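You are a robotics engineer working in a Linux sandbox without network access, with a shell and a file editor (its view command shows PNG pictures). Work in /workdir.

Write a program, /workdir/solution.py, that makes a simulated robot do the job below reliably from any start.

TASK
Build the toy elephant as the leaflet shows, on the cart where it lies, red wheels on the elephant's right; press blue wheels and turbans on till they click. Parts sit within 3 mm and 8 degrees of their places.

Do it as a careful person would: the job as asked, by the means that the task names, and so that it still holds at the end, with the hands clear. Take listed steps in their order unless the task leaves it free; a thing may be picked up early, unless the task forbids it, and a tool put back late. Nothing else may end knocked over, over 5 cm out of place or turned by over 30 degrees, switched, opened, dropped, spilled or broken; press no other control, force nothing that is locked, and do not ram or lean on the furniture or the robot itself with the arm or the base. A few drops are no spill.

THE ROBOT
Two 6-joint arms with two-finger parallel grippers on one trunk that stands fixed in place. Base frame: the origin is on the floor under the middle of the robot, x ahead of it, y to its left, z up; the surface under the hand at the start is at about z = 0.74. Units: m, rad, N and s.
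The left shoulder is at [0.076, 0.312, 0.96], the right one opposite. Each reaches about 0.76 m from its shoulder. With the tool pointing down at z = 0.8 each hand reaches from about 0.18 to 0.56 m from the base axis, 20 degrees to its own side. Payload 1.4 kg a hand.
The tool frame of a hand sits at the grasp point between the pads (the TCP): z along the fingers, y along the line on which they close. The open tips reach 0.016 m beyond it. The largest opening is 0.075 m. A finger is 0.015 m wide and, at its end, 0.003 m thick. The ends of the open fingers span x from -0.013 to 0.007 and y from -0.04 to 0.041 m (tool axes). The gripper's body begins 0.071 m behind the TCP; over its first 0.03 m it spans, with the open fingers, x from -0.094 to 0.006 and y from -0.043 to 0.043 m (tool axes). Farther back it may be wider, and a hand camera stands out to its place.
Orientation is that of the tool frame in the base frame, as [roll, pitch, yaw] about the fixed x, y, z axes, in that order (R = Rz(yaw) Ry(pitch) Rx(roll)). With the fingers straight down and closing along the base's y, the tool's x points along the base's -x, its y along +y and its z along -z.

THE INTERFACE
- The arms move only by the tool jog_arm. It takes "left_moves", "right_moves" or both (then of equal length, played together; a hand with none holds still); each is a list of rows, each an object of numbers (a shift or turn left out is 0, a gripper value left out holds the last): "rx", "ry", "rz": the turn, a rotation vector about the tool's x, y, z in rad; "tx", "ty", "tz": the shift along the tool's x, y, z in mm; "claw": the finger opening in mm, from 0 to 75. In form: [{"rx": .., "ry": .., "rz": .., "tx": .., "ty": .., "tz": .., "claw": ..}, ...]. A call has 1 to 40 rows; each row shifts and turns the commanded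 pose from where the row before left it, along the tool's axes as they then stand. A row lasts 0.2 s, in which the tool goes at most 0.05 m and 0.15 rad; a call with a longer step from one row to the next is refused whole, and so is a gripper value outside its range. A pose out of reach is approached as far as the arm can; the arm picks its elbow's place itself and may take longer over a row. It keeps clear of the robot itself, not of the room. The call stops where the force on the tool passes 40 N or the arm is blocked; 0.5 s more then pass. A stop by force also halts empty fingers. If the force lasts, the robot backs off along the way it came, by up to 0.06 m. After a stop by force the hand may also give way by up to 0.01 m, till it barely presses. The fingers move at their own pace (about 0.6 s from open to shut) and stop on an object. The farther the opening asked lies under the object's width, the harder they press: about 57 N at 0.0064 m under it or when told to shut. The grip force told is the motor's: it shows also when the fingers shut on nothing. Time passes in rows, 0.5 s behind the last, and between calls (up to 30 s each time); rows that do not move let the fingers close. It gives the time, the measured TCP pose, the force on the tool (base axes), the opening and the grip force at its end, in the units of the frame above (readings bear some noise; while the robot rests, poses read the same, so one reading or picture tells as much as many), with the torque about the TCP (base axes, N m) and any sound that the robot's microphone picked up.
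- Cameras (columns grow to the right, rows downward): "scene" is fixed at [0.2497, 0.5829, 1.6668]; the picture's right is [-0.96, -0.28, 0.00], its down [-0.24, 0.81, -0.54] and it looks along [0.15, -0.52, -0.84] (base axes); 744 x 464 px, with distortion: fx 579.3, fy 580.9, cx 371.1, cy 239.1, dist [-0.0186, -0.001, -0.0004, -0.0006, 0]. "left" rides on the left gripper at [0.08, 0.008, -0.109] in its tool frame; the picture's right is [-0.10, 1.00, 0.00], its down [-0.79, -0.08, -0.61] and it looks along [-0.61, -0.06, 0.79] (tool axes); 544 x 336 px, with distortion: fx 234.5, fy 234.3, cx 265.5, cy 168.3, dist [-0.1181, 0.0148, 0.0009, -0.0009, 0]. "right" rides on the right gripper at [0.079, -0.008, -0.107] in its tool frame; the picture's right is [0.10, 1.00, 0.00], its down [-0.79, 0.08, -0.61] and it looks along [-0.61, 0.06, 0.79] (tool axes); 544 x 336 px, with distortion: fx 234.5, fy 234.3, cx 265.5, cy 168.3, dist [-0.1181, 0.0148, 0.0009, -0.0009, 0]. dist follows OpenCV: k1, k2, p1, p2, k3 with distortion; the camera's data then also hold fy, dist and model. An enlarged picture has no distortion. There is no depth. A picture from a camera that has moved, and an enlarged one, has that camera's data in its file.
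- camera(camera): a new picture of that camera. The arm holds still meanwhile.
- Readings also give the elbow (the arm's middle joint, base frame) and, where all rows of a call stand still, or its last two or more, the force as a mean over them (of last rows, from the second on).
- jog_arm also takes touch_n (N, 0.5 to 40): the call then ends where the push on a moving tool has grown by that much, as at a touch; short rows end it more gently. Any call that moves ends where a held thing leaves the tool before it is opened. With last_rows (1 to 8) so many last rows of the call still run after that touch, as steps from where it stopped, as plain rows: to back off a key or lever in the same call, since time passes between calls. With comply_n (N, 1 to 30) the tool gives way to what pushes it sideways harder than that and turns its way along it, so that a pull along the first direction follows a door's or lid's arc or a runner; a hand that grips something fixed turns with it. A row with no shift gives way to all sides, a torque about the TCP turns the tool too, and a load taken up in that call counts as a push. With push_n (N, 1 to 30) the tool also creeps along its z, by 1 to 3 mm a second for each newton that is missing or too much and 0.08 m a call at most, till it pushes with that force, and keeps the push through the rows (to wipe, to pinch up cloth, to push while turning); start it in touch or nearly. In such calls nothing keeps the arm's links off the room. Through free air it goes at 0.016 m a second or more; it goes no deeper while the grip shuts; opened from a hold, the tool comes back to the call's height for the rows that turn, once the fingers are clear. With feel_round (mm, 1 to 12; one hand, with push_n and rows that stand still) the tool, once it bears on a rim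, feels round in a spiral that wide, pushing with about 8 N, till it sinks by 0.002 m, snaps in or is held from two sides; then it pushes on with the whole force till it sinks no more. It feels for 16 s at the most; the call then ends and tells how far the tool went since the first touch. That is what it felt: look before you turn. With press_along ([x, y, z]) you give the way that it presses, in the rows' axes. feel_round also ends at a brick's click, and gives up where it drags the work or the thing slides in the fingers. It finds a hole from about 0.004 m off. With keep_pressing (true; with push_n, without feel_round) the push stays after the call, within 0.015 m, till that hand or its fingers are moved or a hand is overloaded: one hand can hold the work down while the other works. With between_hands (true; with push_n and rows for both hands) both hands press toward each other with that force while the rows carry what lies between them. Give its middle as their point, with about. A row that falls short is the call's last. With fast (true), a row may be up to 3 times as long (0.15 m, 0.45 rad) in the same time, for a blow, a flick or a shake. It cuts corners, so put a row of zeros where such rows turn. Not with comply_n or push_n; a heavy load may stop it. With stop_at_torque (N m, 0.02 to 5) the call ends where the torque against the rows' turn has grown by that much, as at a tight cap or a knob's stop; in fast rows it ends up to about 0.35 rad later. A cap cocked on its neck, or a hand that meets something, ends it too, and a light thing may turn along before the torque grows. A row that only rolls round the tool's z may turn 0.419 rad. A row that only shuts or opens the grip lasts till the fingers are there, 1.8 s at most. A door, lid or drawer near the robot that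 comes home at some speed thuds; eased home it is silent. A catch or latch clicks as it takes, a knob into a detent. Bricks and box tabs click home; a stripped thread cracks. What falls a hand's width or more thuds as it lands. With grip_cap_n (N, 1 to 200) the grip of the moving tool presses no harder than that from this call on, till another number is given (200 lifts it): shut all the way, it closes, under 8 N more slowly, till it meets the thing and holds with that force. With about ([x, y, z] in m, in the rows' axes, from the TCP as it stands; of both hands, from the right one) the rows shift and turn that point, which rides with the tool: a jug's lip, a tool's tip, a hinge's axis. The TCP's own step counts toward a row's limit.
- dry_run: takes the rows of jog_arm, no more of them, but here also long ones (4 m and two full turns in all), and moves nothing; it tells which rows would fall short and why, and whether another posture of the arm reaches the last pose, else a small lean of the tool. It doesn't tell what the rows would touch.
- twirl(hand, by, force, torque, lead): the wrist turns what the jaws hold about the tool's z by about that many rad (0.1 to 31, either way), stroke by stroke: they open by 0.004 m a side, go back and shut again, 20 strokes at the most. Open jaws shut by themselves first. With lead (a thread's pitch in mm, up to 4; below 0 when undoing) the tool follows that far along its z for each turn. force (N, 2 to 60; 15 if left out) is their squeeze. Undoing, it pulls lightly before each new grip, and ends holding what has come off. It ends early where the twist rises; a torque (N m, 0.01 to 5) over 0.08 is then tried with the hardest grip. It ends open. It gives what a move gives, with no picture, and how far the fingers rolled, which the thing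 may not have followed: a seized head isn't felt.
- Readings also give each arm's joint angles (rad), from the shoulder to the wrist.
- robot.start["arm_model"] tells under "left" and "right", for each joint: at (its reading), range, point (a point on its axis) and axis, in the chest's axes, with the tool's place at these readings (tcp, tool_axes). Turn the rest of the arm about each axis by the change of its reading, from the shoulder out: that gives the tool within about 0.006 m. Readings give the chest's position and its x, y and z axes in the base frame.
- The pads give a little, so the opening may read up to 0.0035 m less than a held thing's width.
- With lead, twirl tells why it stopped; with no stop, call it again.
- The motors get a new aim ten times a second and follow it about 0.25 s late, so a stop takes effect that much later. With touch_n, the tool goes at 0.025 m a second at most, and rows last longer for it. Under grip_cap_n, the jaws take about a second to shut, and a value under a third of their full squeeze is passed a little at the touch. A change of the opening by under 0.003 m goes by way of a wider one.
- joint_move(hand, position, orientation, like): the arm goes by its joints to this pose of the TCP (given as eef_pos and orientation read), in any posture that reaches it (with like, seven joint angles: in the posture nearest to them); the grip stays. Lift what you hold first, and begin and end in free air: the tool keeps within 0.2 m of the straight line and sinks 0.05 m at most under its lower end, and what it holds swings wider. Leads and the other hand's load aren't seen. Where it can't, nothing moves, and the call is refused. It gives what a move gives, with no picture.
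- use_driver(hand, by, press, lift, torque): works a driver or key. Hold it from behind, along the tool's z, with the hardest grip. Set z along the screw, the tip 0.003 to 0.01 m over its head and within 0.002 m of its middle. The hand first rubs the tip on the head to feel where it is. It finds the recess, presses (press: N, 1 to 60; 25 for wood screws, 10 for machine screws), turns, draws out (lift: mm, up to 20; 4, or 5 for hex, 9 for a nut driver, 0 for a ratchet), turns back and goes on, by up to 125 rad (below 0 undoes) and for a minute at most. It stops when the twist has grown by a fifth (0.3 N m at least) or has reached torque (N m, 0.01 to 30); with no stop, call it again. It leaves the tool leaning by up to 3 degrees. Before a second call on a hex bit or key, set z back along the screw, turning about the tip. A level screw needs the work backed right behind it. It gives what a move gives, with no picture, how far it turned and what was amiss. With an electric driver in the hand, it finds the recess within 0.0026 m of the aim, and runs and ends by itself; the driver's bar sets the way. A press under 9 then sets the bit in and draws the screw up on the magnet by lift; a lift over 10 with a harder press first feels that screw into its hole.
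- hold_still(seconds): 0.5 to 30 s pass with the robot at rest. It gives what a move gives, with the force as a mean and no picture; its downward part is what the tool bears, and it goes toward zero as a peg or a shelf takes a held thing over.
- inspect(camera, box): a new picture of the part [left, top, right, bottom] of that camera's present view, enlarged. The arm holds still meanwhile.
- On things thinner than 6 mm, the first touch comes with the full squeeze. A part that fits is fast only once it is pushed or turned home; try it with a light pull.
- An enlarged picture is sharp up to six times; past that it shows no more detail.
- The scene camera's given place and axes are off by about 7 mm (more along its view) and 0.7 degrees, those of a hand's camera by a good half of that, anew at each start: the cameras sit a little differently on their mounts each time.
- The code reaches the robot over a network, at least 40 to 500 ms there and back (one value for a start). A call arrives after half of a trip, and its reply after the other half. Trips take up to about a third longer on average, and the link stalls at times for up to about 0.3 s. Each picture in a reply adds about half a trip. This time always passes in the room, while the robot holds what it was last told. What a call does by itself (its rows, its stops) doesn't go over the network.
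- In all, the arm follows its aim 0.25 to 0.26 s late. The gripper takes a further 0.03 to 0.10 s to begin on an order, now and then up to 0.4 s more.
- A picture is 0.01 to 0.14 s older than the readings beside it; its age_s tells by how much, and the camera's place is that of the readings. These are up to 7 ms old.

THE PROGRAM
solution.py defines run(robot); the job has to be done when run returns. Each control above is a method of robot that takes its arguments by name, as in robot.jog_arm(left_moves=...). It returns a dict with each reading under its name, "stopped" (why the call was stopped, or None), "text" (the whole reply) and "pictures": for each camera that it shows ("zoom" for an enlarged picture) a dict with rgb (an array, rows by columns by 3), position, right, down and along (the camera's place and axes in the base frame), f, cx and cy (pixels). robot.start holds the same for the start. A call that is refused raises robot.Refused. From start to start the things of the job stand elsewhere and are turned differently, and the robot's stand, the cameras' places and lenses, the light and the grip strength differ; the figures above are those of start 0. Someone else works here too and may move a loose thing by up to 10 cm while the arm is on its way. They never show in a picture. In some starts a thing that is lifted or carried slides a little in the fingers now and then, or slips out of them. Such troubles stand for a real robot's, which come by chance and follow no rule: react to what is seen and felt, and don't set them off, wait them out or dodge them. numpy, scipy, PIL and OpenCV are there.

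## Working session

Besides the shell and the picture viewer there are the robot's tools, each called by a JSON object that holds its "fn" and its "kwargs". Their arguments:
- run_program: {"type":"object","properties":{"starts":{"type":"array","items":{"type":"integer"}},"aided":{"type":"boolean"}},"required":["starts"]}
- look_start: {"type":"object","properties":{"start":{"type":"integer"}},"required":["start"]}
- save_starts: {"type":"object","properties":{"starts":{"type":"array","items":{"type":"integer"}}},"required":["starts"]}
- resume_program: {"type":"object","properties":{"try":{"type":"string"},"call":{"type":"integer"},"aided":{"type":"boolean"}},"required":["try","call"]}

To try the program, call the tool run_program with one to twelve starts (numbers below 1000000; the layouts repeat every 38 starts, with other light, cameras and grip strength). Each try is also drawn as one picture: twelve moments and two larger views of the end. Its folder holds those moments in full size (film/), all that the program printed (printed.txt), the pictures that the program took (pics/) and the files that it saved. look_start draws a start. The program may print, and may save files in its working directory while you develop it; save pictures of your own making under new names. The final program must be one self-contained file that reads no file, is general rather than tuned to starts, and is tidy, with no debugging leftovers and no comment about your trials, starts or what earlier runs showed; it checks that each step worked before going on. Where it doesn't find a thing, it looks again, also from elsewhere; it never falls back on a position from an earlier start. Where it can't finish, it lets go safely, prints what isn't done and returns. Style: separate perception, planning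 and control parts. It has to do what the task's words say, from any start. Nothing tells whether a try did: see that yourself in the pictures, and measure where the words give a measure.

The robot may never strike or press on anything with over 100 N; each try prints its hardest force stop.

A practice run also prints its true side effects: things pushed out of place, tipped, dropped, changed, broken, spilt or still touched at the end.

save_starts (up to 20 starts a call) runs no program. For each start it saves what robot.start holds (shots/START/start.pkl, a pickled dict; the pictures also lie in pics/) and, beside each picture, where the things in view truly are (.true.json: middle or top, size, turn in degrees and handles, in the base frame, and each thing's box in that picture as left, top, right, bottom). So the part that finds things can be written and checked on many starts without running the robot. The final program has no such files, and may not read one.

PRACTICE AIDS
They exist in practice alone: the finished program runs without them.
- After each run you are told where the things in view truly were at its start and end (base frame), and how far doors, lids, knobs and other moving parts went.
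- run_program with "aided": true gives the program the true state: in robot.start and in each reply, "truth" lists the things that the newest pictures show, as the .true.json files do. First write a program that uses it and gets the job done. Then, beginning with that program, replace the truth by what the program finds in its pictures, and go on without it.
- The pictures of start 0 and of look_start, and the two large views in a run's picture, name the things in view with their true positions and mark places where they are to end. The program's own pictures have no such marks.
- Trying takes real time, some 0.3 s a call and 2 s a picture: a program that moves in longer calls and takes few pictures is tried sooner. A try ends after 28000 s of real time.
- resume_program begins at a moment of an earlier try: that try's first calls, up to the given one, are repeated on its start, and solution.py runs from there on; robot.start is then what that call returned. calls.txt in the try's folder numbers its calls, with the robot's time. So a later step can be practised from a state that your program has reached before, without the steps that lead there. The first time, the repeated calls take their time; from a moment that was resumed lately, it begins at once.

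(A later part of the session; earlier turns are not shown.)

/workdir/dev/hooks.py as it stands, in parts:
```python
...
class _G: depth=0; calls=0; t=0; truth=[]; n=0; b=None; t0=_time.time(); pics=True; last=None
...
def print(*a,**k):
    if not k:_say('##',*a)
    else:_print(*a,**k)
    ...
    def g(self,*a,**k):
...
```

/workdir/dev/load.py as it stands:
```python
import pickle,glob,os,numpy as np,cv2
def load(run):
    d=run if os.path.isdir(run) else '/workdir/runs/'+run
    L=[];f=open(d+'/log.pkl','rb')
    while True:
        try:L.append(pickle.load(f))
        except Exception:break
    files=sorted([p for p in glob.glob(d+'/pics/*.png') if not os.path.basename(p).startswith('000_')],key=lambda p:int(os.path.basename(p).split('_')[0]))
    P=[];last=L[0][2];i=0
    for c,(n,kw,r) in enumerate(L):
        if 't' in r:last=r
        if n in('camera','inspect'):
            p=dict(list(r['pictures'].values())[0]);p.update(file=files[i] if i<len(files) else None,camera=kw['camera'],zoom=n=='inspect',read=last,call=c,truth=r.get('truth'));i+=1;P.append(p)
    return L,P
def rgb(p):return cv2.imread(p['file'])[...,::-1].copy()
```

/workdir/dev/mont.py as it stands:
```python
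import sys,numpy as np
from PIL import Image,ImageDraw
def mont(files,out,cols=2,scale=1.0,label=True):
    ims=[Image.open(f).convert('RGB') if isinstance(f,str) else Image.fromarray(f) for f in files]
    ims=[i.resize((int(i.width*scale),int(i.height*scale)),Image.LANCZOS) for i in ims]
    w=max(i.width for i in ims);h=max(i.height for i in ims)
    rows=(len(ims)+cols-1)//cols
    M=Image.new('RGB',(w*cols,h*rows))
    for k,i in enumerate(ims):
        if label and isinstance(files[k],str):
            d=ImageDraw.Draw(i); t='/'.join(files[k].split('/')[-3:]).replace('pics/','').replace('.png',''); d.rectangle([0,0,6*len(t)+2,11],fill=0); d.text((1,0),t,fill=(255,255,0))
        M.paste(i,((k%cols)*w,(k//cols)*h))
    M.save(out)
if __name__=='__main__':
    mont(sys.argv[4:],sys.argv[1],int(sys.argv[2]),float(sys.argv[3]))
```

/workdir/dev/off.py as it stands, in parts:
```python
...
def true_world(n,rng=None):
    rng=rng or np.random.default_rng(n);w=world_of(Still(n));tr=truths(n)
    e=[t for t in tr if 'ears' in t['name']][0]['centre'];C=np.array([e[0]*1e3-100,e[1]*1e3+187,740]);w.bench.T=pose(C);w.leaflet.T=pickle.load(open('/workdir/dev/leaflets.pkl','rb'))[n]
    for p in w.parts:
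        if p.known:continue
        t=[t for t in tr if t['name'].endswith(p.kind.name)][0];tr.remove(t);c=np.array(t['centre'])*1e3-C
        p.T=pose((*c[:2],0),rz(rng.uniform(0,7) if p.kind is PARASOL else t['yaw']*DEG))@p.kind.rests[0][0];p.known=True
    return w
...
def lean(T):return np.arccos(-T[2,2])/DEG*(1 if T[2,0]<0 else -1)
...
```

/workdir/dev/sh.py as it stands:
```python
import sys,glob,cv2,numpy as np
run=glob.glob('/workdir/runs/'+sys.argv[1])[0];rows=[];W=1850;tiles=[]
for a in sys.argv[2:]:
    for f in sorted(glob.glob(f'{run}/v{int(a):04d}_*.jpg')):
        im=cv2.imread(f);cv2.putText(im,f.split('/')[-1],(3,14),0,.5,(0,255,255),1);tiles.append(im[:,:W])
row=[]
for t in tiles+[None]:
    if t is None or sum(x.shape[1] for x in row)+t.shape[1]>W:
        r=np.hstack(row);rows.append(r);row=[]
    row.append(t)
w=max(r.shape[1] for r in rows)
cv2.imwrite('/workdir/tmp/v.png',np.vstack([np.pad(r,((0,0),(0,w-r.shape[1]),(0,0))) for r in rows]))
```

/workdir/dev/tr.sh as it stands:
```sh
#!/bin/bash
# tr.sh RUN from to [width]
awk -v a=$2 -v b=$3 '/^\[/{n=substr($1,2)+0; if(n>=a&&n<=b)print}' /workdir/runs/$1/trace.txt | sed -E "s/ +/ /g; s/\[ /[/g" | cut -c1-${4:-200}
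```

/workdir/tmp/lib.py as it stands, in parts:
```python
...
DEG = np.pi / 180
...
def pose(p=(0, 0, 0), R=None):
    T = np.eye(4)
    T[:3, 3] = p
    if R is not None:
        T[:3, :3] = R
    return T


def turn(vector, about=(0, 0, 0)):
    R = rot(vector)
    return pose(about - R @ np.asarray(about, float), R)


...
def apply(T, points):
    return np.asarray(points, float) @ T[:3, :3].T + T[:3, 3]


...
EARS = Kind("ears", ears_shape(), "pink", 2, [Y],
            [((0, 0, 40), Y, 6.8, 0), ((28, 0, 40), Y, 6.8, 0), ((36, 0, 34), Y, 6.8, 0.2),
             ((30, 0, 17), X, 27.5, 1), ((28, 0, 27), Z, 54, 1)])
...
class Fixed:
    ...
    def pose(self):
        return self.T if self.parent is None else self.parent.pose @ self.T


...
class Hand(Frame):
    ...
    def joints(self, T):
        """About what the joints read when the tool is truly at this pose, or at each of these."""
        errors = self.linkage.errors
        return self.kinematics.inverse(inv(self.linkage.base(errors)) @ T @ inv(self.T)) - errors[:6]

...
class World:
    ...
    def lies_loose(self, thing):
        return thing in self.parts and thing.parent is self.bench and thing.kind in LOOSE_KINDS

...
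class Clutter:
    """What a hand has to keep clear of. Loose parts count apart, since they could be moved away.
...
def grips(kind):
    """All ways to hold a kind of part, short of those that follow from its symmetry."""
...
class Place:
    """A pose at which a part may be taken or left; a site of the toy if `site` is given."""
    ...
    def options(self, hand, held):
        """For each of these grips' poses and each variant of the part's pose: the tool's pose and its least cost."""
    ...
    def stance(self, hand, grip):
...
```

```bash
cd /workdir && cat dev/build.py; ls dev | tr '\n' ' '; cat dev/resume.py 2>/dev/null; cat dev/log.py; cat tmp/r1.txt | grep -c .; grep '\*' tmp/r1.txt | cut -c1-330
```

```text
import glob,os,sys
W='/workdir/'
def source(upto='z'):
    return ''.join(open(f).read() for f in sorted(glob.glob(W+'src/[a-z]_*.py')) if os.path.basename(f)[0]<=upto)
if __name__=='__main__':
    s=source()
    if 'final' not in sys.argv:
        s+='\n'+open(W+'dev/log.py').read()+open(W+'dev/state.py').read()+open(W+'dev/hooks.py').read()
        for f in sys.argv[1:]:s+='\n'+(open(f).read() if os.path.exists(f) else f)+'\n'
    open(W+'solution.py','w').write(s);compile(s,'solution.py','exec')
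ba.py ba0.py build.py c_shapes.tpl calls.py ed.py fake.py hooks.py leaf.py leaflets.pkl load.py log.py mont.py moves.py off.py pix.py plot.py poses.pkl rect.py sh.py shape.json shp.py simple_arm.py smoke.py snap.py state.py t1.py t10.py t11.py t12.py t13.py t14.py t15.py t16.py t17.py t18.py t19.py t2.py t20.py t21.py t22.py t23.py t24.py t25.py t26.py t27.py t28.py t29.py t3.py t30.py t31.py t32.py t33.py t34.py t35.py t36.py t37.py t38.py t39.py t4.py t40.py t41.py t42.py t43.py t44.py t45.py t46.py t47.py t48.py t49.py t5.py t50.py t6.py t7.py t8.py t9.py tr.sh trk.py import pickle as _pk
class Logged:
    def __init__(s,robot):
        s._r=robot;s.start=robot.start;s.Refused=robot.Refused
        s._f=open('log.pkl','wb');s._w('start',{},robot.start)
    def _w(s,n,kw,r):
        d=dict(r)
        d['pictures']={k:{a:b for a,b in v.items() if a!='rgb'} for k,v in r.get('pictures',{}).items()}
        _pk.dump((n,kw,d),s._f);s._f.flush()
    def __getattr__(s,n):
        f=getattr(s._r,n)
        def g(**kw):
            r=f(**kw);s._w(n,kw,r);return r
        return g
40
124 [533.  80.] 143s clear-ele:l0.8(40,40)> clear-ele:r0.0(0,0)>[18s] clear-ele:r0.0(-0,0)>[15s] clear-ele:r0.0(-0,0)>[15s] clear-ele:r0.0(-0,0)>[13s] clear-ele:r0.0(-0,0)>[12s] clear-ele:r0.0(-0,0)>[15s] clear-ele:r0.0(-0,0)>[14s] **LOOP**
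```

```bash
cd /workdir && sed -n '366,372p' runs/026_start14/calls.txt | cut -c1-150; cd dev; cat > t50.py <<'E'
from off import *
w=true_world(14)
for p in w.parts:
    if w.lies_loose(p):p.known=False
e=[p for p in w.parts if p.kind is EARS][0];h=w.hands['right'];G=grips(EARS);held=np.array([g.T for g in G])
for bx,by in ((540,-20),(540,130)):
  for yaw in (0,8,16,24,32):
    w.bench.T=pose((bx,by,740));row=[]
    for tilt in (0,3,6,9):
        pl=Place(EARS,e.pose,Clutter(w,[e]));best=(np.inf,)
        for s,u in product((1,-1),repeat=2):
            pl.variants=turn(u*yaw*DEG*Z,apply(pl.T,40*Z))@turn(s*tilt*DEG*pl.T[:3,0],apply(pl.T,40*Z))@pl.T@EARS.symmetries;pl.stances={}
            c=pl.options(h,held)[1].min(1)
            for i in np.argsort(c):
                if c[i]>=best[0]:break
                st=pl.stance(h,G[i])
                if st.cost<best[0]:best=(st.cost,h.joints(st.tool)[2]/DEG,lean(st.tool))
        row.append('/'.join(f'{v:.1f}' for v in best))
    print(bx,by,yaw,row)
E
python t50.py
```

```text
366 497.9 s jog_arm
367 501.5 s jog_arm
368 501.6 s inspect
369 501.8 s inspect
370 502.3 s camera
371 505.1 s jog_arm
372 510.8 s jog_arm
540 -20 0 ['inf', 'inf', 'inf', 'inf']
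540 -20 8 ['inf', 'inf', 'inf', '2.6/42.6/60.4']
540 -20 16 ['2.4/43.2/60.0', '1.6/49.4/60.0', '1.2/55.7/60.2', '0.8/56.0/-31.2']
540 -20 24 ['1.2/63.6/60.0', '1.0/59.4/50.1', '0.9/64.8/50.3', '0.8/61.1/40.8']
540 -20 32 ['0.9/81.6/60.0', '0.9/84.6/60.0', '0.8/62.9/40.4', '0.6/84.2/50.6']
540 130 0 ['inf', 'inf', 'inf', 'inf']
540 130 8 ['inf', '2.7/41.6/60.0', '1.7/48.9/60.2', '1.2/54.9/60.4']
540 130 16 ['1.3/59.1/60.0', '1.2/63.5/60.0', '1.1/58.5/50.3', '1.0/63.5/50.6']
540 130 24 ['1.2/64.4/60.0', '1.2/66.2/60.0', '1.1/59.4/50.3', '1.0/63.6/50.6']
540 130 32 ['0.9/83.2/60.0', '0.9/85.4/60.0', '0.9/87.4/60.2', '0.6/80.7/50.6']
```

```bash
cd /workdir && f(){ echo "== $1"; dev/tr.sh 026_start$1 $2 $3 ${4:-190} | grep -v 'observe\|next_carry [a-z]'; }; f 43 84 100; f 51 341 356; f 3 628 650; f 6 722 763 | grep -v 'settle'
```

```text
== 43
[87] follow -> axle True l0.90x160 / l0.91x160 err[1.3 4.6 1. ] sd[0.24, 0.32, 0.28]
[87] inspect -> front axle 0.21 [-1. 0.3 0.1] [0.1 0. 0.6]
[87] ADVANCE rear axle t=126 real=192 cpu=22
[89] follow -> turban True s0.87x129 / s0.88x129 err[5.2 3.5 0.2] sd[0.17, 0.31, 0.11]
[89] next_carry -> <turban 6.9 to [265.4 -3.3 740.3]>
[89] take turban <right c5.6 z[-0.05, 0.17, -0.98] x[-0.3 0.9 0.2] at[509.2 -9.3 761.4] o39>
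[89] route -> right [0. 0. 0.] [0. 17. -17.]
[94] follow -> turban True r0.94x48 r0.94x18 / r0.91x49 r0.92x21 err[5.3 6.8 0.1] sd[0.15, 0.17, 0.1]
[95] ## Setback at the rear axle: the hand doesn't get to its pose
[99] route -> right [-0. -17. 17.] [-0. -0. -0.]
== 51
[341] follow -> elephant True l0.78x158 r0.77x127 s0.77x160 / l0.78x160 r0.75x129 s0.73x160 err[-5. -4. 0.5] sd[0.14, 0.17, 0.15]
[341] inspect -> elephant 0.19 [-0.1 -0.4 0.1] [0.1 -0. 0. ]
[341] ADVANCE ears t=558 real=801 cpu=89
[342] next_carry -> <ears 1.7 to ears>
[342] take ears <right c1.1 z[0.0, 0.64, -0.76] x[0. -0.8 -0.6] at[577. -151.9 783.5] o25>
[346] follow -> ears True r0.70x59 r0.74x47 / r0.79x56 r0.76x44 err[-5.2 -2.1 1.2] sd[0.24, 1.22, 0.25]
[354] follow -> ears True r0.69x45 / r0.73x41 err[-5.4 0.4 1. ] sd[0.4, 2.89, 0.29]
[354] ## Setback at the ears: the ears isn't where it was
== 3
[628] settle -> None -0.4 d=0.0 lat[-0.2 -0.4 0. ] F[-1.5 -1.6 0.1]
[633] follow -> rider True l0.81x73 r0.80x72 / l0.81x73 r0.84x72 err[9.1 2.9 -0.1] sd[0.19, 0.21, 0.15]
[633] inspect -> front rider 0.11 [-0.2 0.1 -0. ] [0. -0.2 0. ]
[633] ADVANCE parasol t=1033 real=1712 cpu=137
[634] next_carry -> <parasol 7.2 to [383.9 -178.2 808.5]>
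[634] take parasol <right c0.0 z[0.01, -0.02, -1.0] x[0.3 -0.9 0. ] at[268.4 -321.2 799.2] o26>
[638] follow -> parasol True r0.91x160 r0.92x132 / r0.91x160 r0.92x133 err[12.1 1.3 0.3] sd[0.21, 0.2, 0.08]
[641] follow -> parasol True r0.90x160 / r0.91x160 err[12.1 1.2 0.3] sd[0.39, 0.33, 0.08]
[644] follow -> parasol True r0.92x146 / r0.92x146 err[11.7 1.9 1.1] sd[0.37, 0.31, 0.42] inhand[-19.7 0. -10.4][0.767, 0.002, 0.642] w6.7
[644] bring <parasol 7.2 to [383.9 -178.2 808.5]>
[644] route -> right [0. 42. 0.] [-0. -0. -0.]
[647] follow -> parasol True r0.03x145 / r0.89x132 err[11.6 2. -0.1] sd[0.45, 0.28, 0.66] inhand[-7.4 -0. -8.8][0.326, 0.001, 0.945] w6.7
[647] set_down <right c0.0 z[-0.02, -0.0, -1.0] x[-1. -0. 0.] at[364.1 -178.3 798.4] o26> .
[648] ## Setback at the parasol: the hand doesn't get to its pose
[650] put_back right
== 6
[725] follow -> guard True r0.48x61 s0.75x19 / r0.84x41 s0.64x26 / r0.79x42 s0.65x29 err[3.2 -2.4 0.2] sd[0.19, 0.18, 0.4] inhand[-9.5 1.1 28.6][0.417, -0.028, -0.909] w16.2
[728] stir -> None 1.0 d=9.8 lat[0.1 -0.6 -0. ] F[0.2 -2.4 1.8]
[728] feed -> False 1.0 d=9.8 lat[0.1 -0.6 -0. ] F[0.2 -2.4 1.8]
[729] view -> left False [-176.6 360.3 307.9]
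[731] follow -> guard True r0.52x62 s0.75x26 / r0.87x40 s0.62x34 / r0.79x40 s0.60x36 err[2.5 -2.6 0.2] sd[0.19, 0.17, 0.38] inhand[-9.3 1.2 28.5][0.416, -0.032, -0.909] w16.2
[734] follow -> guard True r0.49x61 s0.58x22 / r0.81x42 s0.49x37 / r0.87x37 s0.52x35 err[2.2 -2.6 -0.4] sd[0.25, 0.26, 0.52] inhand[-9.3 1.2 28.3][0.418, -0.034, -0.908] w16.2
[737] stir -> None 2.0 d=10.2 lat[-0.7 -0. 0. ] F[-0.2 2.3 3.1]
[737] feed -> False 2.0 d=10.2 lat[-0.7 -0. 0. ] F[-0.2 2.3 3.1]
[742] follow -> guard True r0.45x60 s0.75x20 / r0.79x41 s0.55x34 / r0.86x37 s0.56x36 err[2.3 -2.6 0.4] sd[0.25, 0.25, 0.53] inhand[-9.3 1.3 28.3][0.417, -0.035, -0.908] w16.2
[749] stir -> None 3.0 d=10.1 lat[0.2 0.5 0. ] F[1.1 3.1 3.5]
[749] feed -> False 3.0 d=10.1 lat[0.2 0.5 0. ] F[1.1 3.1 3.5]
[750] view -> left False [-177. 360.1 307.7]
[752] follow -> guard True r0.49x62 s0.76x21 / r0.84x40 s0.63x38 / r0.85x41 s0.64x38 err[2.9 -2.8 0.1] sd[0.21, 0.19, 0.43] inhand[-9.3 1.5 28.4][0.414, -0.039, -0.909] w16.2
[755] follow -> guard True r0.46x61 s0.75x19 / r0.85x41 s0.62x35 / r0.88x40 s0.60x38 err[2.9 -3.1 -0.2] sd[0.19, 0.17, 0.39] inhand[-9.3 1.5 28.4][0.414, -0.04, -0.91] w16.2
[759] stir -> None 4.0 d=9.5 lat[-0.3 1.6 0. ] F[-0.2 1.9 3.6]
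[761] stir -> None 4.0 d=10.0 lat[-0.3 1.6 0. ] F[0.9 2.2 3.4]
[761] feed -> False 4.0 d=10.0 lat[-0.3 1.6 0. ] F[0.9 2.2 3.4]
[762] ## Setback at the front guard: the front guard doesn't go home
```

```bash
cd /workdir && dev/tr.sh 026_start6 700 725 230 | grep -v settle; cd dev; cat t43.py; cd ..;  python dev/sh.py 026_start6 725
```

```text
[700] follow -> guard True r0.48x61 / r0.74x60 err[-0. -4.6 0.3] sd[0.65, 0.59, 0.35]
[705] follow -> guard True r0.80x56 / r0.74x60 err[1.2 -5.2 -0.4] sd[0.66, 0.59, 0.68] inhand[-6.3 0.1 30.4][0.323, 0.007, -0.946] w16.3
[705] bring <guard 1.6 to front guard>
[706] route -> right [0. 0. 0.] [12.7 -0. -12.7]
[710] follow -> guard True r0.58x55 / r0.66x49 err[2.8 -2.8 0.1] sd[0.32, 0.29, 1.21] inhand[-9.4 0.6 28.4][0.421, -0.012, -0.907] w16.2
[710] insert <right c0.7 z[0.28, -0.17, -0.95] x[0.8 -0.5 0.3] at[320.8 78. 814.1] o50> front guard
[710] view -> left False [-176.6 360.3 307.8]
[711] follow -> guard True r0.52x59 / r0.85x37 / r0.81x41 err[2.8 -2.8 -0. ] sd[0.26, 0.27, 0.91] inhand[-9.6 0.8 28.6][0.42, -0.016, -0.907] w16.2
[717] follow -> guard True r0.47x61 s0.71x24 / r0.84x42 s0.53x34 / r0.84x42 s0.58x35 err[2.3 -2.9 -0.2] sd[0.19, 0.2, 0.45] inhand[-9.5 1. 28.4][0.419, -0.023, -0.907] w16.2
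[721] stir -> None 0.0 d=10.5 lat[-0.8 1.7 0. ] F[-0.1 0.3 0.8]
[721] feed -> False 0.0 d=10.5 lat[-0.8 1.7 0. ] F[-0.1 0.3 0.8]
[725] follow -> guard True r0.48x61 s0.75x19 / r0.84x41 s0.64x26 / r0.79x42 s0.65x29 err[3.2 -2.4 0.2] sd[0.19, 0.18, 0.4] inhand[-9.5 1.1 28.6][0.417, -0.028, -0.909] w16.2
from snap import *
np.set_printoptions(precision=1,suppress=True,linewidth=200)
F=[];_f=World.fit
def f2(s,*a):F.append(_f(s,*a));return F[-1]
World.fit=f2
_TN={'axle':'axle','wheel':'blue wheel','elephant':'wooden elephant'}
def err(p,truth):
    c=[np.array(t['centre'])*1e3 for t in truth if 'centre' in t and t['name'].endswith(_TN.get(p.kind.name,p.kind.name))]
    return min((p.centre-x for x in c),key=norm) if c else ''
ims=[];R={}
for a in sys.argv[1:]:
    run,c,*g=a.split(":");r=R[run]=R.get(run) or Replay(run)
    G=[r.at(int(k))[0].T for k in g];p,pics,st=r.at(int(c));F.clear();ok=r.w.follow(p,pics,st,G)
    print(a,p.kind.name,ok,' / '.join(' '.join(f'{o.picture.mount.name[0]}{o.support:.2f}x{len(o.points)}' for o in f.outlines(p))+f' ={f.accord(*r.w.family(p)):.2f}' for f in F),err(p,r.d['truth']),'cart',err(r.w.cart,r.d['truth']),p.T[:3,3])
    ims+=sheet(r.w,pics[:2],None,2,False)
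grid(ims[:8],2,372,600)
```

View /workdir/tmp/v.png

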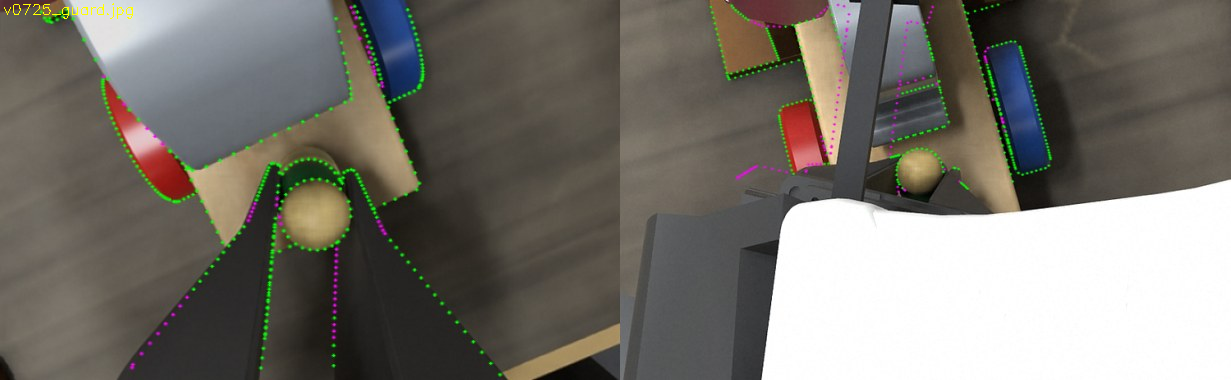

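```bash
cd /workdir && cat src/d_vision.py
```

```text
# ======================================================================
# Perception: pictures, and the edges of known shapes in them
# ======================================================================

def tone(rgb):
    """Colours as hue (three numbers) and brightness, scaled so that 1 is a usual misjudgement."""
    rgb = np.asarray(rgb, np.float32) + np.float32(6)
    size = np.sqrt(np.einsum("...i,...i", rgb, rgb))[..., None]
    return np.concatenate([rgb * (8 / size), 2 * np.log(size + 10)], -1)


def dot(a, b):
    return np.einsum("...i,...i", a, b)


def shades(colour):
    """The tone of each colour in full light, and the way from there to its tone in deep shade."""
    lit = tone(colour)
    return np.stack([lit, tone(0.22 * colour + 11) - lit], -2)


def likeness(inner, outer, *due_shades):
    """From 0 to 1: how well the tones on two sides of a line fit the shades that are due there."""
    def nearest(seen, lit, way):
        return lit + way * np.clip(dot(seen - lit, way) / (dot(way, way) + 0.01), 0, 1)[..., None]

    inner_due, outer_due = (nearest(seen, due[..., 0, :], due[..., 1, :]) for seen, due in zip((inner, outer), due_shades))
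    step, due, miss = outer - inner, outer_due - inner_due, inner - inner_due
    both, size = np.maximum(dot(step, due), 0), np.maximum(dot(due, due), 0.2)
    aligned = both * both / (size * (dot(step, step) + 0.02))
    return aligned * np.minimum(1.6 * both / size, 1) / (1 + (dot(miss, miss) / 4) ** 2)


def lookup(image, pixels):
    """The image's values at an array (a, b, 2) of pixel positions."""
    return cv2.remap(image, np.ascontiguousarray(pixels, np.float32), None, cv2.INTER_LINEAR,
                     borderMode=cv2.BORDER_REPLICATE)


class Picture:
    """One picture with its lens; `mount` is the frame of the camera that took it."""

    def __init__(self, data, mount):
        self.mount = mount
        self.rgb = np.asarray(data["rgb"], np.float32)
        self.size = np.array(self.rgb.shape[1::-1])
        self.focal = np.array([data["f"], data.get("fy", data["f"])])
        self.middle = np.array([data["cx"], data["cy"]]) - 0.5
        self.lens = data.get("dist")
        self.gain = None
        self.tones = {}

    def project(self, points):
        """Pixels of points given in the camera's axes."""
        depth = np.maximum(points[..., 2], 1e-3)
        x, y = points[..., 0] / depth, points[..., 1] / depth
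        if self.lens is not None:
            k1, k2, p1, p2 = self.lens[:4]
            x, y = np.clip(x, -5, 5), np.clip(y, -5, 5)
            r = x * x + y * y
            k = 1 + r * (k1 + r * k2)
            x, y = x * k + 2 * p1 * x * y + p2 * (r + 2 * x * x), y * k + 2 * p2 * x * y + p1 * (r + 2 * y * y)
        return np.stack([x, y], -1) * self.focal + self.middle

    def rays(self, pixels):
        """Unit directions, in the camera's axes, through these pixels."""
        rays = np.c_[(pixels - self.middle) / self.focal, np.ones(len(pixels))]
        for _ in range(0 if self.lens is None else 12):
            rays[:, :2] += (pixels - self.project(rays)) / self.focal
        return unit(rays)

    def contains(self, pixels, border=3):
        return ((pixels > border) & (pixels < self.size - 1 - border)).all(-1)

    def toned(self, blur):
        level = int(np.clip(round(2 * np.log2(max(blur, 0.1))), -1, 7))
        if level not in self.tones:
            self.tones[level] = tone(cv2.GaussianBlur(self.rgb, (0, 0), 2 ** (level / 2)))
        return self.tones[level]

    def sight(self, pixels):
        """Directions through these pixels in the base frame."""
        return self.rays(np.asarray(pixels, float)) @ self.mount.pose[:3, :3].T

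    def tinted(self, paint):
        """For each pixel from 0 to 1: how clearly its hue departs from the table's toward this paint's."""
        table, due = tone(COLOURS[[PAINT["table"], paint]] * self.gain)[:, :3]
        hue, way = self.toned(0.7)[..., :3] - table, unit(due - table)
        along = hue @ way
        strong = along > min(0.45 * norm(due - table), 0.5 + 0.2 * norm(due - table))
        return strong * np.clip((along / np.sqrt(dot(hue, hue) + 1e-6) - 0.92) / 0.08, 0, 1)


class Stage:
    """Shapes at given poses, as a camera at the pose `eye` would see them."""

    def __init__(self, picture, eye, placed):
        self.picture, self.eye, self.placed = picture, eye, placed
        self.solids = [(owner, solid, T @ solid.T) for owner, (shape, T) in enumerate(placed) for solid in shape]
        centres = np.array([apply(T, solid.centre) for shape, T in placed for solid in shape]) - eye[:3, 3]
        sine = np.array([solid.radius for _, solid, _ in self.solids]) / np.linalg.norm(centres, axis=1)
        self.toward, self.cone = unit(centres), np.where(sine < 1, np.sqrt(np.abs(1 - sine ** 2)), -1)

    def trace(self, rays):
        """For each ray: the index of the shape that it meets (-1: none), the colour there and the distance."""
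        origin, count = self.eye[:3, 3], len(rays)
        depth, owners = np.full(count, np.inf), np.full(count, -1)
        paints, upward = np.full(count, PAINT["table"]), np.ones(count)
        near = self.toward @ rays.T > self.cone[:, None]
        for k in np.flatnonzero(near.any(1)):
            owner, solid, T = self.solids[k]
            i = np.flatnonzero(near[k])
            local = rays[i] @ T[:3, :3]
            t, normal, paint = solid.hit((origin - T[:3, 3]) @ T[:3, :3], local)
            first = t < depth[i]
            i, normal = i[first], normal[first]
            depth[i], owners[i], paints[i] = t[first], owner, paint[first]
            upward[i] = -(normal @ T[2, :3]) * np.sign(dot(normal, local[first]))
        return owners, COLOURS[paints] * np.interp(upward, (-1, 0, 0.7, 1), (0.35, 0.6, 0.92, 1))[:, None], depth

    def cast(self, rays):
        return self.trace(rays)[:2]

    def depths(self, rays):
        return self.trace(rays)[2]

    def expose(self):
        """Estimates the picture's brightness and colour cast."""
        picture = self.picture
        grid = np.stack(np.meshgrid(*(np.linspace(0.04, 0.96, n) for n in (22, 14))), -1) * picture.size
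        owners, due = self.cast(picture.rays(grid.reshape(-1, 2)) @ self.eye[:3, :3].T)
        seen = lookup(picture.rgb, grid).reshape(-1, 3)
        ratio = np.log((seen + 3) / (due + 3))
        plain = (due.min(1) > 55) & (seen.max(1) < 250) & (np.ptp(ratio, axis=1) < 0.4)
        if plain.sum() < 12:
            picture.gain = np.ones(3)
            return
        level = ratio[plain].mean(1)
        alike = np.abs(level[:, None] - level) < 0.25
        picture.gain = np.exp(np.median(ratio[plain][alike[(alike.sum(1) * np.exp(-level ** 2)).argmax()]], 0))

    def outlines(self, wanted, most=160):
        """The visible edges of the shapes with these indices: {index: Outline}."""
        picture, origin, to_camera = self.picture, self.eye[:3, 3], inv(self.eye)
        if picture.gain is None:
            self.expose()
        points, ways, owners = [], [], []
        for k, (owner, solid, T) in enumerate(self.solids):
            if owner in wanted:
                centre = apply(to_camera @ self.placed[owner][1], solid.centre)
                pixel = max(norm(centre), 80) / picture.focal[0]
                if self.cone[k] > 0.8 and not picture.contains(picture.project(centre), -2.5 * solid.radius / pixel):
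                    continue
                p, w = solid.edges((origin - T[:3, 3]) @ T[:3, :3], max(3 * pixel, min(solid.radius / 14, 9 * pixel)))
                points.append(apply(T, p))
                ways.append(w @ T[:3, :3].T)
                owners.append(np.full(len(p), owner))
        if not points:
            return {}
        points, ways, owners = np.vstack(points), np.vstack(ways), np.concatenate(owners)
        across = np.cross(unit(points - origin), ways)
        keep = picture.contains(picture.project(apply(to_camera, points)), 4) & (dot(across, across) > 0.06)
        points, across, owners = points[keep], unit(across[keep]), owners[keep]

        def beside(offset):
            met, colour = self.cast(unit(np.vstack([points - offset * across, points + offset * across]) - origin))
            return met.reshape(2, -1), shades(np.minimum(colour * picture.gain, 255)).reshape(2, -1, 2, 4)

        met, close = beside(0.02)
        contrast = np.linalg.norm(close[0, :, 0] - close[1, :, 0], axis=1)
        swap = met[0] != owners
        across[swap] *= -1
        close[:, swap] = close[::-1, swap]
        keep = (contrast > 0.45) & (met == owners).any(0)
        points, across, owners, close, contrast = points[keep], across[keep], owners[keep], close[:, keep], contrast[keep]
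        _, far = beside(1.7 * np.linalg.norm(points - origin, axis=1)[:, None] / picture.focal[0])
        clean = np.linalg.norm((far - close)[:, :, 0], axis=2).max(0) < 0.5 * contrast
        found = {}
        for owner in wanted:
            i = np.flatnonzero(clean & (owners == owner))
            if len(i) >= 6:
                i = i[np.linspace(0, len(i) - 1, min(len(i), most)).astype(int)]
                found[owner] = Outline(picture, self.eye, self.placed[owner][1], points[i], across[i], far[:, i])
        return found


class Outline:
    """Points on the edges of one shape, as predicted for one picture, and the picture's edges near them."""

    MODEL_ERROR = np.r_[[0.12] * 3, [0.0015] * 3] ** 2

    def __init__(self, picture, eye, T, points, across, due):
        self.picture, self.eye, self.T, self.points, self.due = picture, eye, T, points, due
        seen = apply(inv(eye), points)
        self.pixels = picture.project(seen)
        rates = np.stack([picture.project(seen + 0.01 * axis) - self.pixels for axis in eye[:3, :3]], -1) / 0.01
        along = unit(np.einsum("nij,nj->ni", rates, np.cross(across, points - eye[:3, 3])))
        normal = along[:, ::-1] * [1, -1]
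        self.normal = normal * np.sign(np.einsum("ni,nij,nj->n", normal, rates, across))[:, None]
        slope = np.einsum("ni,nij->nj", self.normal, rates)
        self.jacobian = np.hstack([slope, np.cross(points - T[:3, 3], slope)])
        self.scale = float(np.median(np.linalg.norm(slope, axis=1)))
        self.noise = np.hypot(0.35, 0.14 * self.scale)
        contrast = dot(due[0, :, 0] - due[1, :, 0], due[0, :, 0] - due[1, :, 0])
        self.clarity, self.support = contrast / (contrast + 3), 0.0

    def doubt(self, covariance):
        """How many pixels the edges may be off, given the covariance of the shape's pose."""
        return float(np.sqrt(max(np.percentile(dot(self.jacobian @ covariance, self.jacobian), 90), 0)))

    def rate(self, steps, pivot, reach, most=90):
        """How well the picture fits after each of these nudges about `pivot`, to within `reach` pixels."""
        i = np.linspace(0, len(self.points) - 1, min(len(self.points), most)).astype(int)
        R = Rotation.from_rotvec(steps[:, 3:]).as_matrix().transpose(0, 2, 1) @ self.eye[:3, :3]
        seen = (self.points[i] - pivot) @ R + ((steps[:, :3] + pivot - self.eye[:3, 3]) @ self.eye[:3, :3])[:, None]
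        pixels, side = self.picture.project(seen), self.normal[i] * reach
        tones = self.picture.toned(0.4 * reach)
        return likeness(lookup(tones, pixels - side), lookup(tones, pixels + side), *self.due[:, i]).mean(1)

    def search(self, reach):
        """Finds the likeliest edges within `reach` pixels across each predicted one."""
        offsets = np.arange(-int(reach) - 3, int(reach) + 4)
        lines = self.pixels[:, None] + offsets[:, None] * self.normal[:, None]
        along = self.normal[:, None, ::-1] * [1, -1]
        profile = sum(lookup(self.picture.rgb, lines + k * along) for k in (-1, 0, 1)) / 3
        tones = tone(profile)
        score = likeness(tones[:, :-4], tones[:, 4:], *self.due[:, :, None])
        slope = profile[:, 2:] - profile[:, :-2]
        way = unit(profile[:, 4:] - profile[:, :-4])
        before, here, after = dot(slope[:, :-2], way), dot(slope[:, 1:-1], way), dot(slope[:, 2:], way)
        score = score * ((here > before) & (here >= after))
        score *= np.sqrt(np.clip(here / (np.max(here * (score > 0.5 * score.max(1)[:, None]), 1)[:, None] + 1e-6), 0, 1))
        place = offsets[2:-2] + np.clip(0.5 * (after - before) / np.maximum(2 * here - before - after, 1e-6), -0.5, 0.5)
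        best = np.argsort(-score, axis=1)[:, :3]
        self.scores, self.offsets = np.take_along_axis(score, best, 1), np.take_along_axis(place, best, 1)

    def evidence(self, step, width):
        """Information matrix and gradient for the shape's pose, after it has been nudged by `step`."""
        miss = self.offsets - (self.jacobian @ step)[:, None]
        width = max(width, 1.8 * self.noise)
        fit = self.scores ** 2 * np.exp(-0.5 * (miss / width) ** 2)
        weight = fit / (fit.sum(1)[:, None] + 0.06)
        self.weights = weight.sum(1)
        self.misses = (weight * miss).sum(1) / (self.weights + 1e-9)
        self.support = float(np.average(self.weights, weights=self.clarity))
        glare = np.tanh(self.due[0, :, 0, 3] - self.due[1, :, 0, 3])
        J = np.c_[self.jacobian, glare]
        weighted = J.T * self.weights / (1.1 * width) ** 2
        H, b = weighted @ J, weighted @ self.misses
        share = H[:6, 6] / (H[6, 6] + 1 / 0.3 ** 2)
        H, b = H[:6, :6] - np.outer(share, H[6, :6]), b[:6] - share * b[6]
        soften = np.linalg.inv(np.eye(6) + H * self.MODEL_ERROR)
        return soften @ H, soften @ b


def best_nudge(outlines, pivot, covariance, tries=400):
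    """A coarse search for the common nudge about `pivot` that lays these outlines on their pictures."""
    random = np.random.default_rng(0)
    weights = np.sqrt([len(o.points) for o in outlines])
    middle, most = np.zeros(6), max(20, 200 // len(outlines))
    for _ in range(6):
        steps = np.vstack([middle, random.multivariate_normal(middle, 1.5 * covariance, tries, check_valid="ignore")])
        score = 0
        for o, weight in zip(outlines, weights / weights.sum()):
            lever = carry(o.T[:3, 3] - pivot)
            reach = np.clip(0.5 * o.doubt(lever @ covariance @ lever.T), 1.5, max(2.5, 4 * o.scale))
            score = score + weight * o.rate(steps, pivot, reach, most)
        elite = steps[np.argsort(-score)[:tries // 20]]
        middle = elite[:4].mean(0)
        covariance = 0.7 * (elite - middle).T @ (elite - middle) / len(elite) + 0.1 * covariance
    return elite[0], float(score.max())


def carry(lever):
    """Turns a nudge about one point into the same nudge about a point `lever` away."""
    M = np.eye(6)
    M[:3, 3:] = [[0, lever[2], -lever[1]], [-lever[2], 0, lever[0]], [lever[1], -lever[0], 0]]
    return M
```

```bash
cd /workdir && wc -l src/*
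```

```text
   188 src/a_geometry.py
   219 src/b_solids.py
   239 src/c_shapes.py
   280 src/d_vision.py
   244 src/e_belief.py
   351 src/f_world.py
   549 src/g_plan.py
   156 src/h_control.py
   146 src/i_lookout.py
   304 src/j_fitter.py
   145 src/k_builder.py
  2821 total
```

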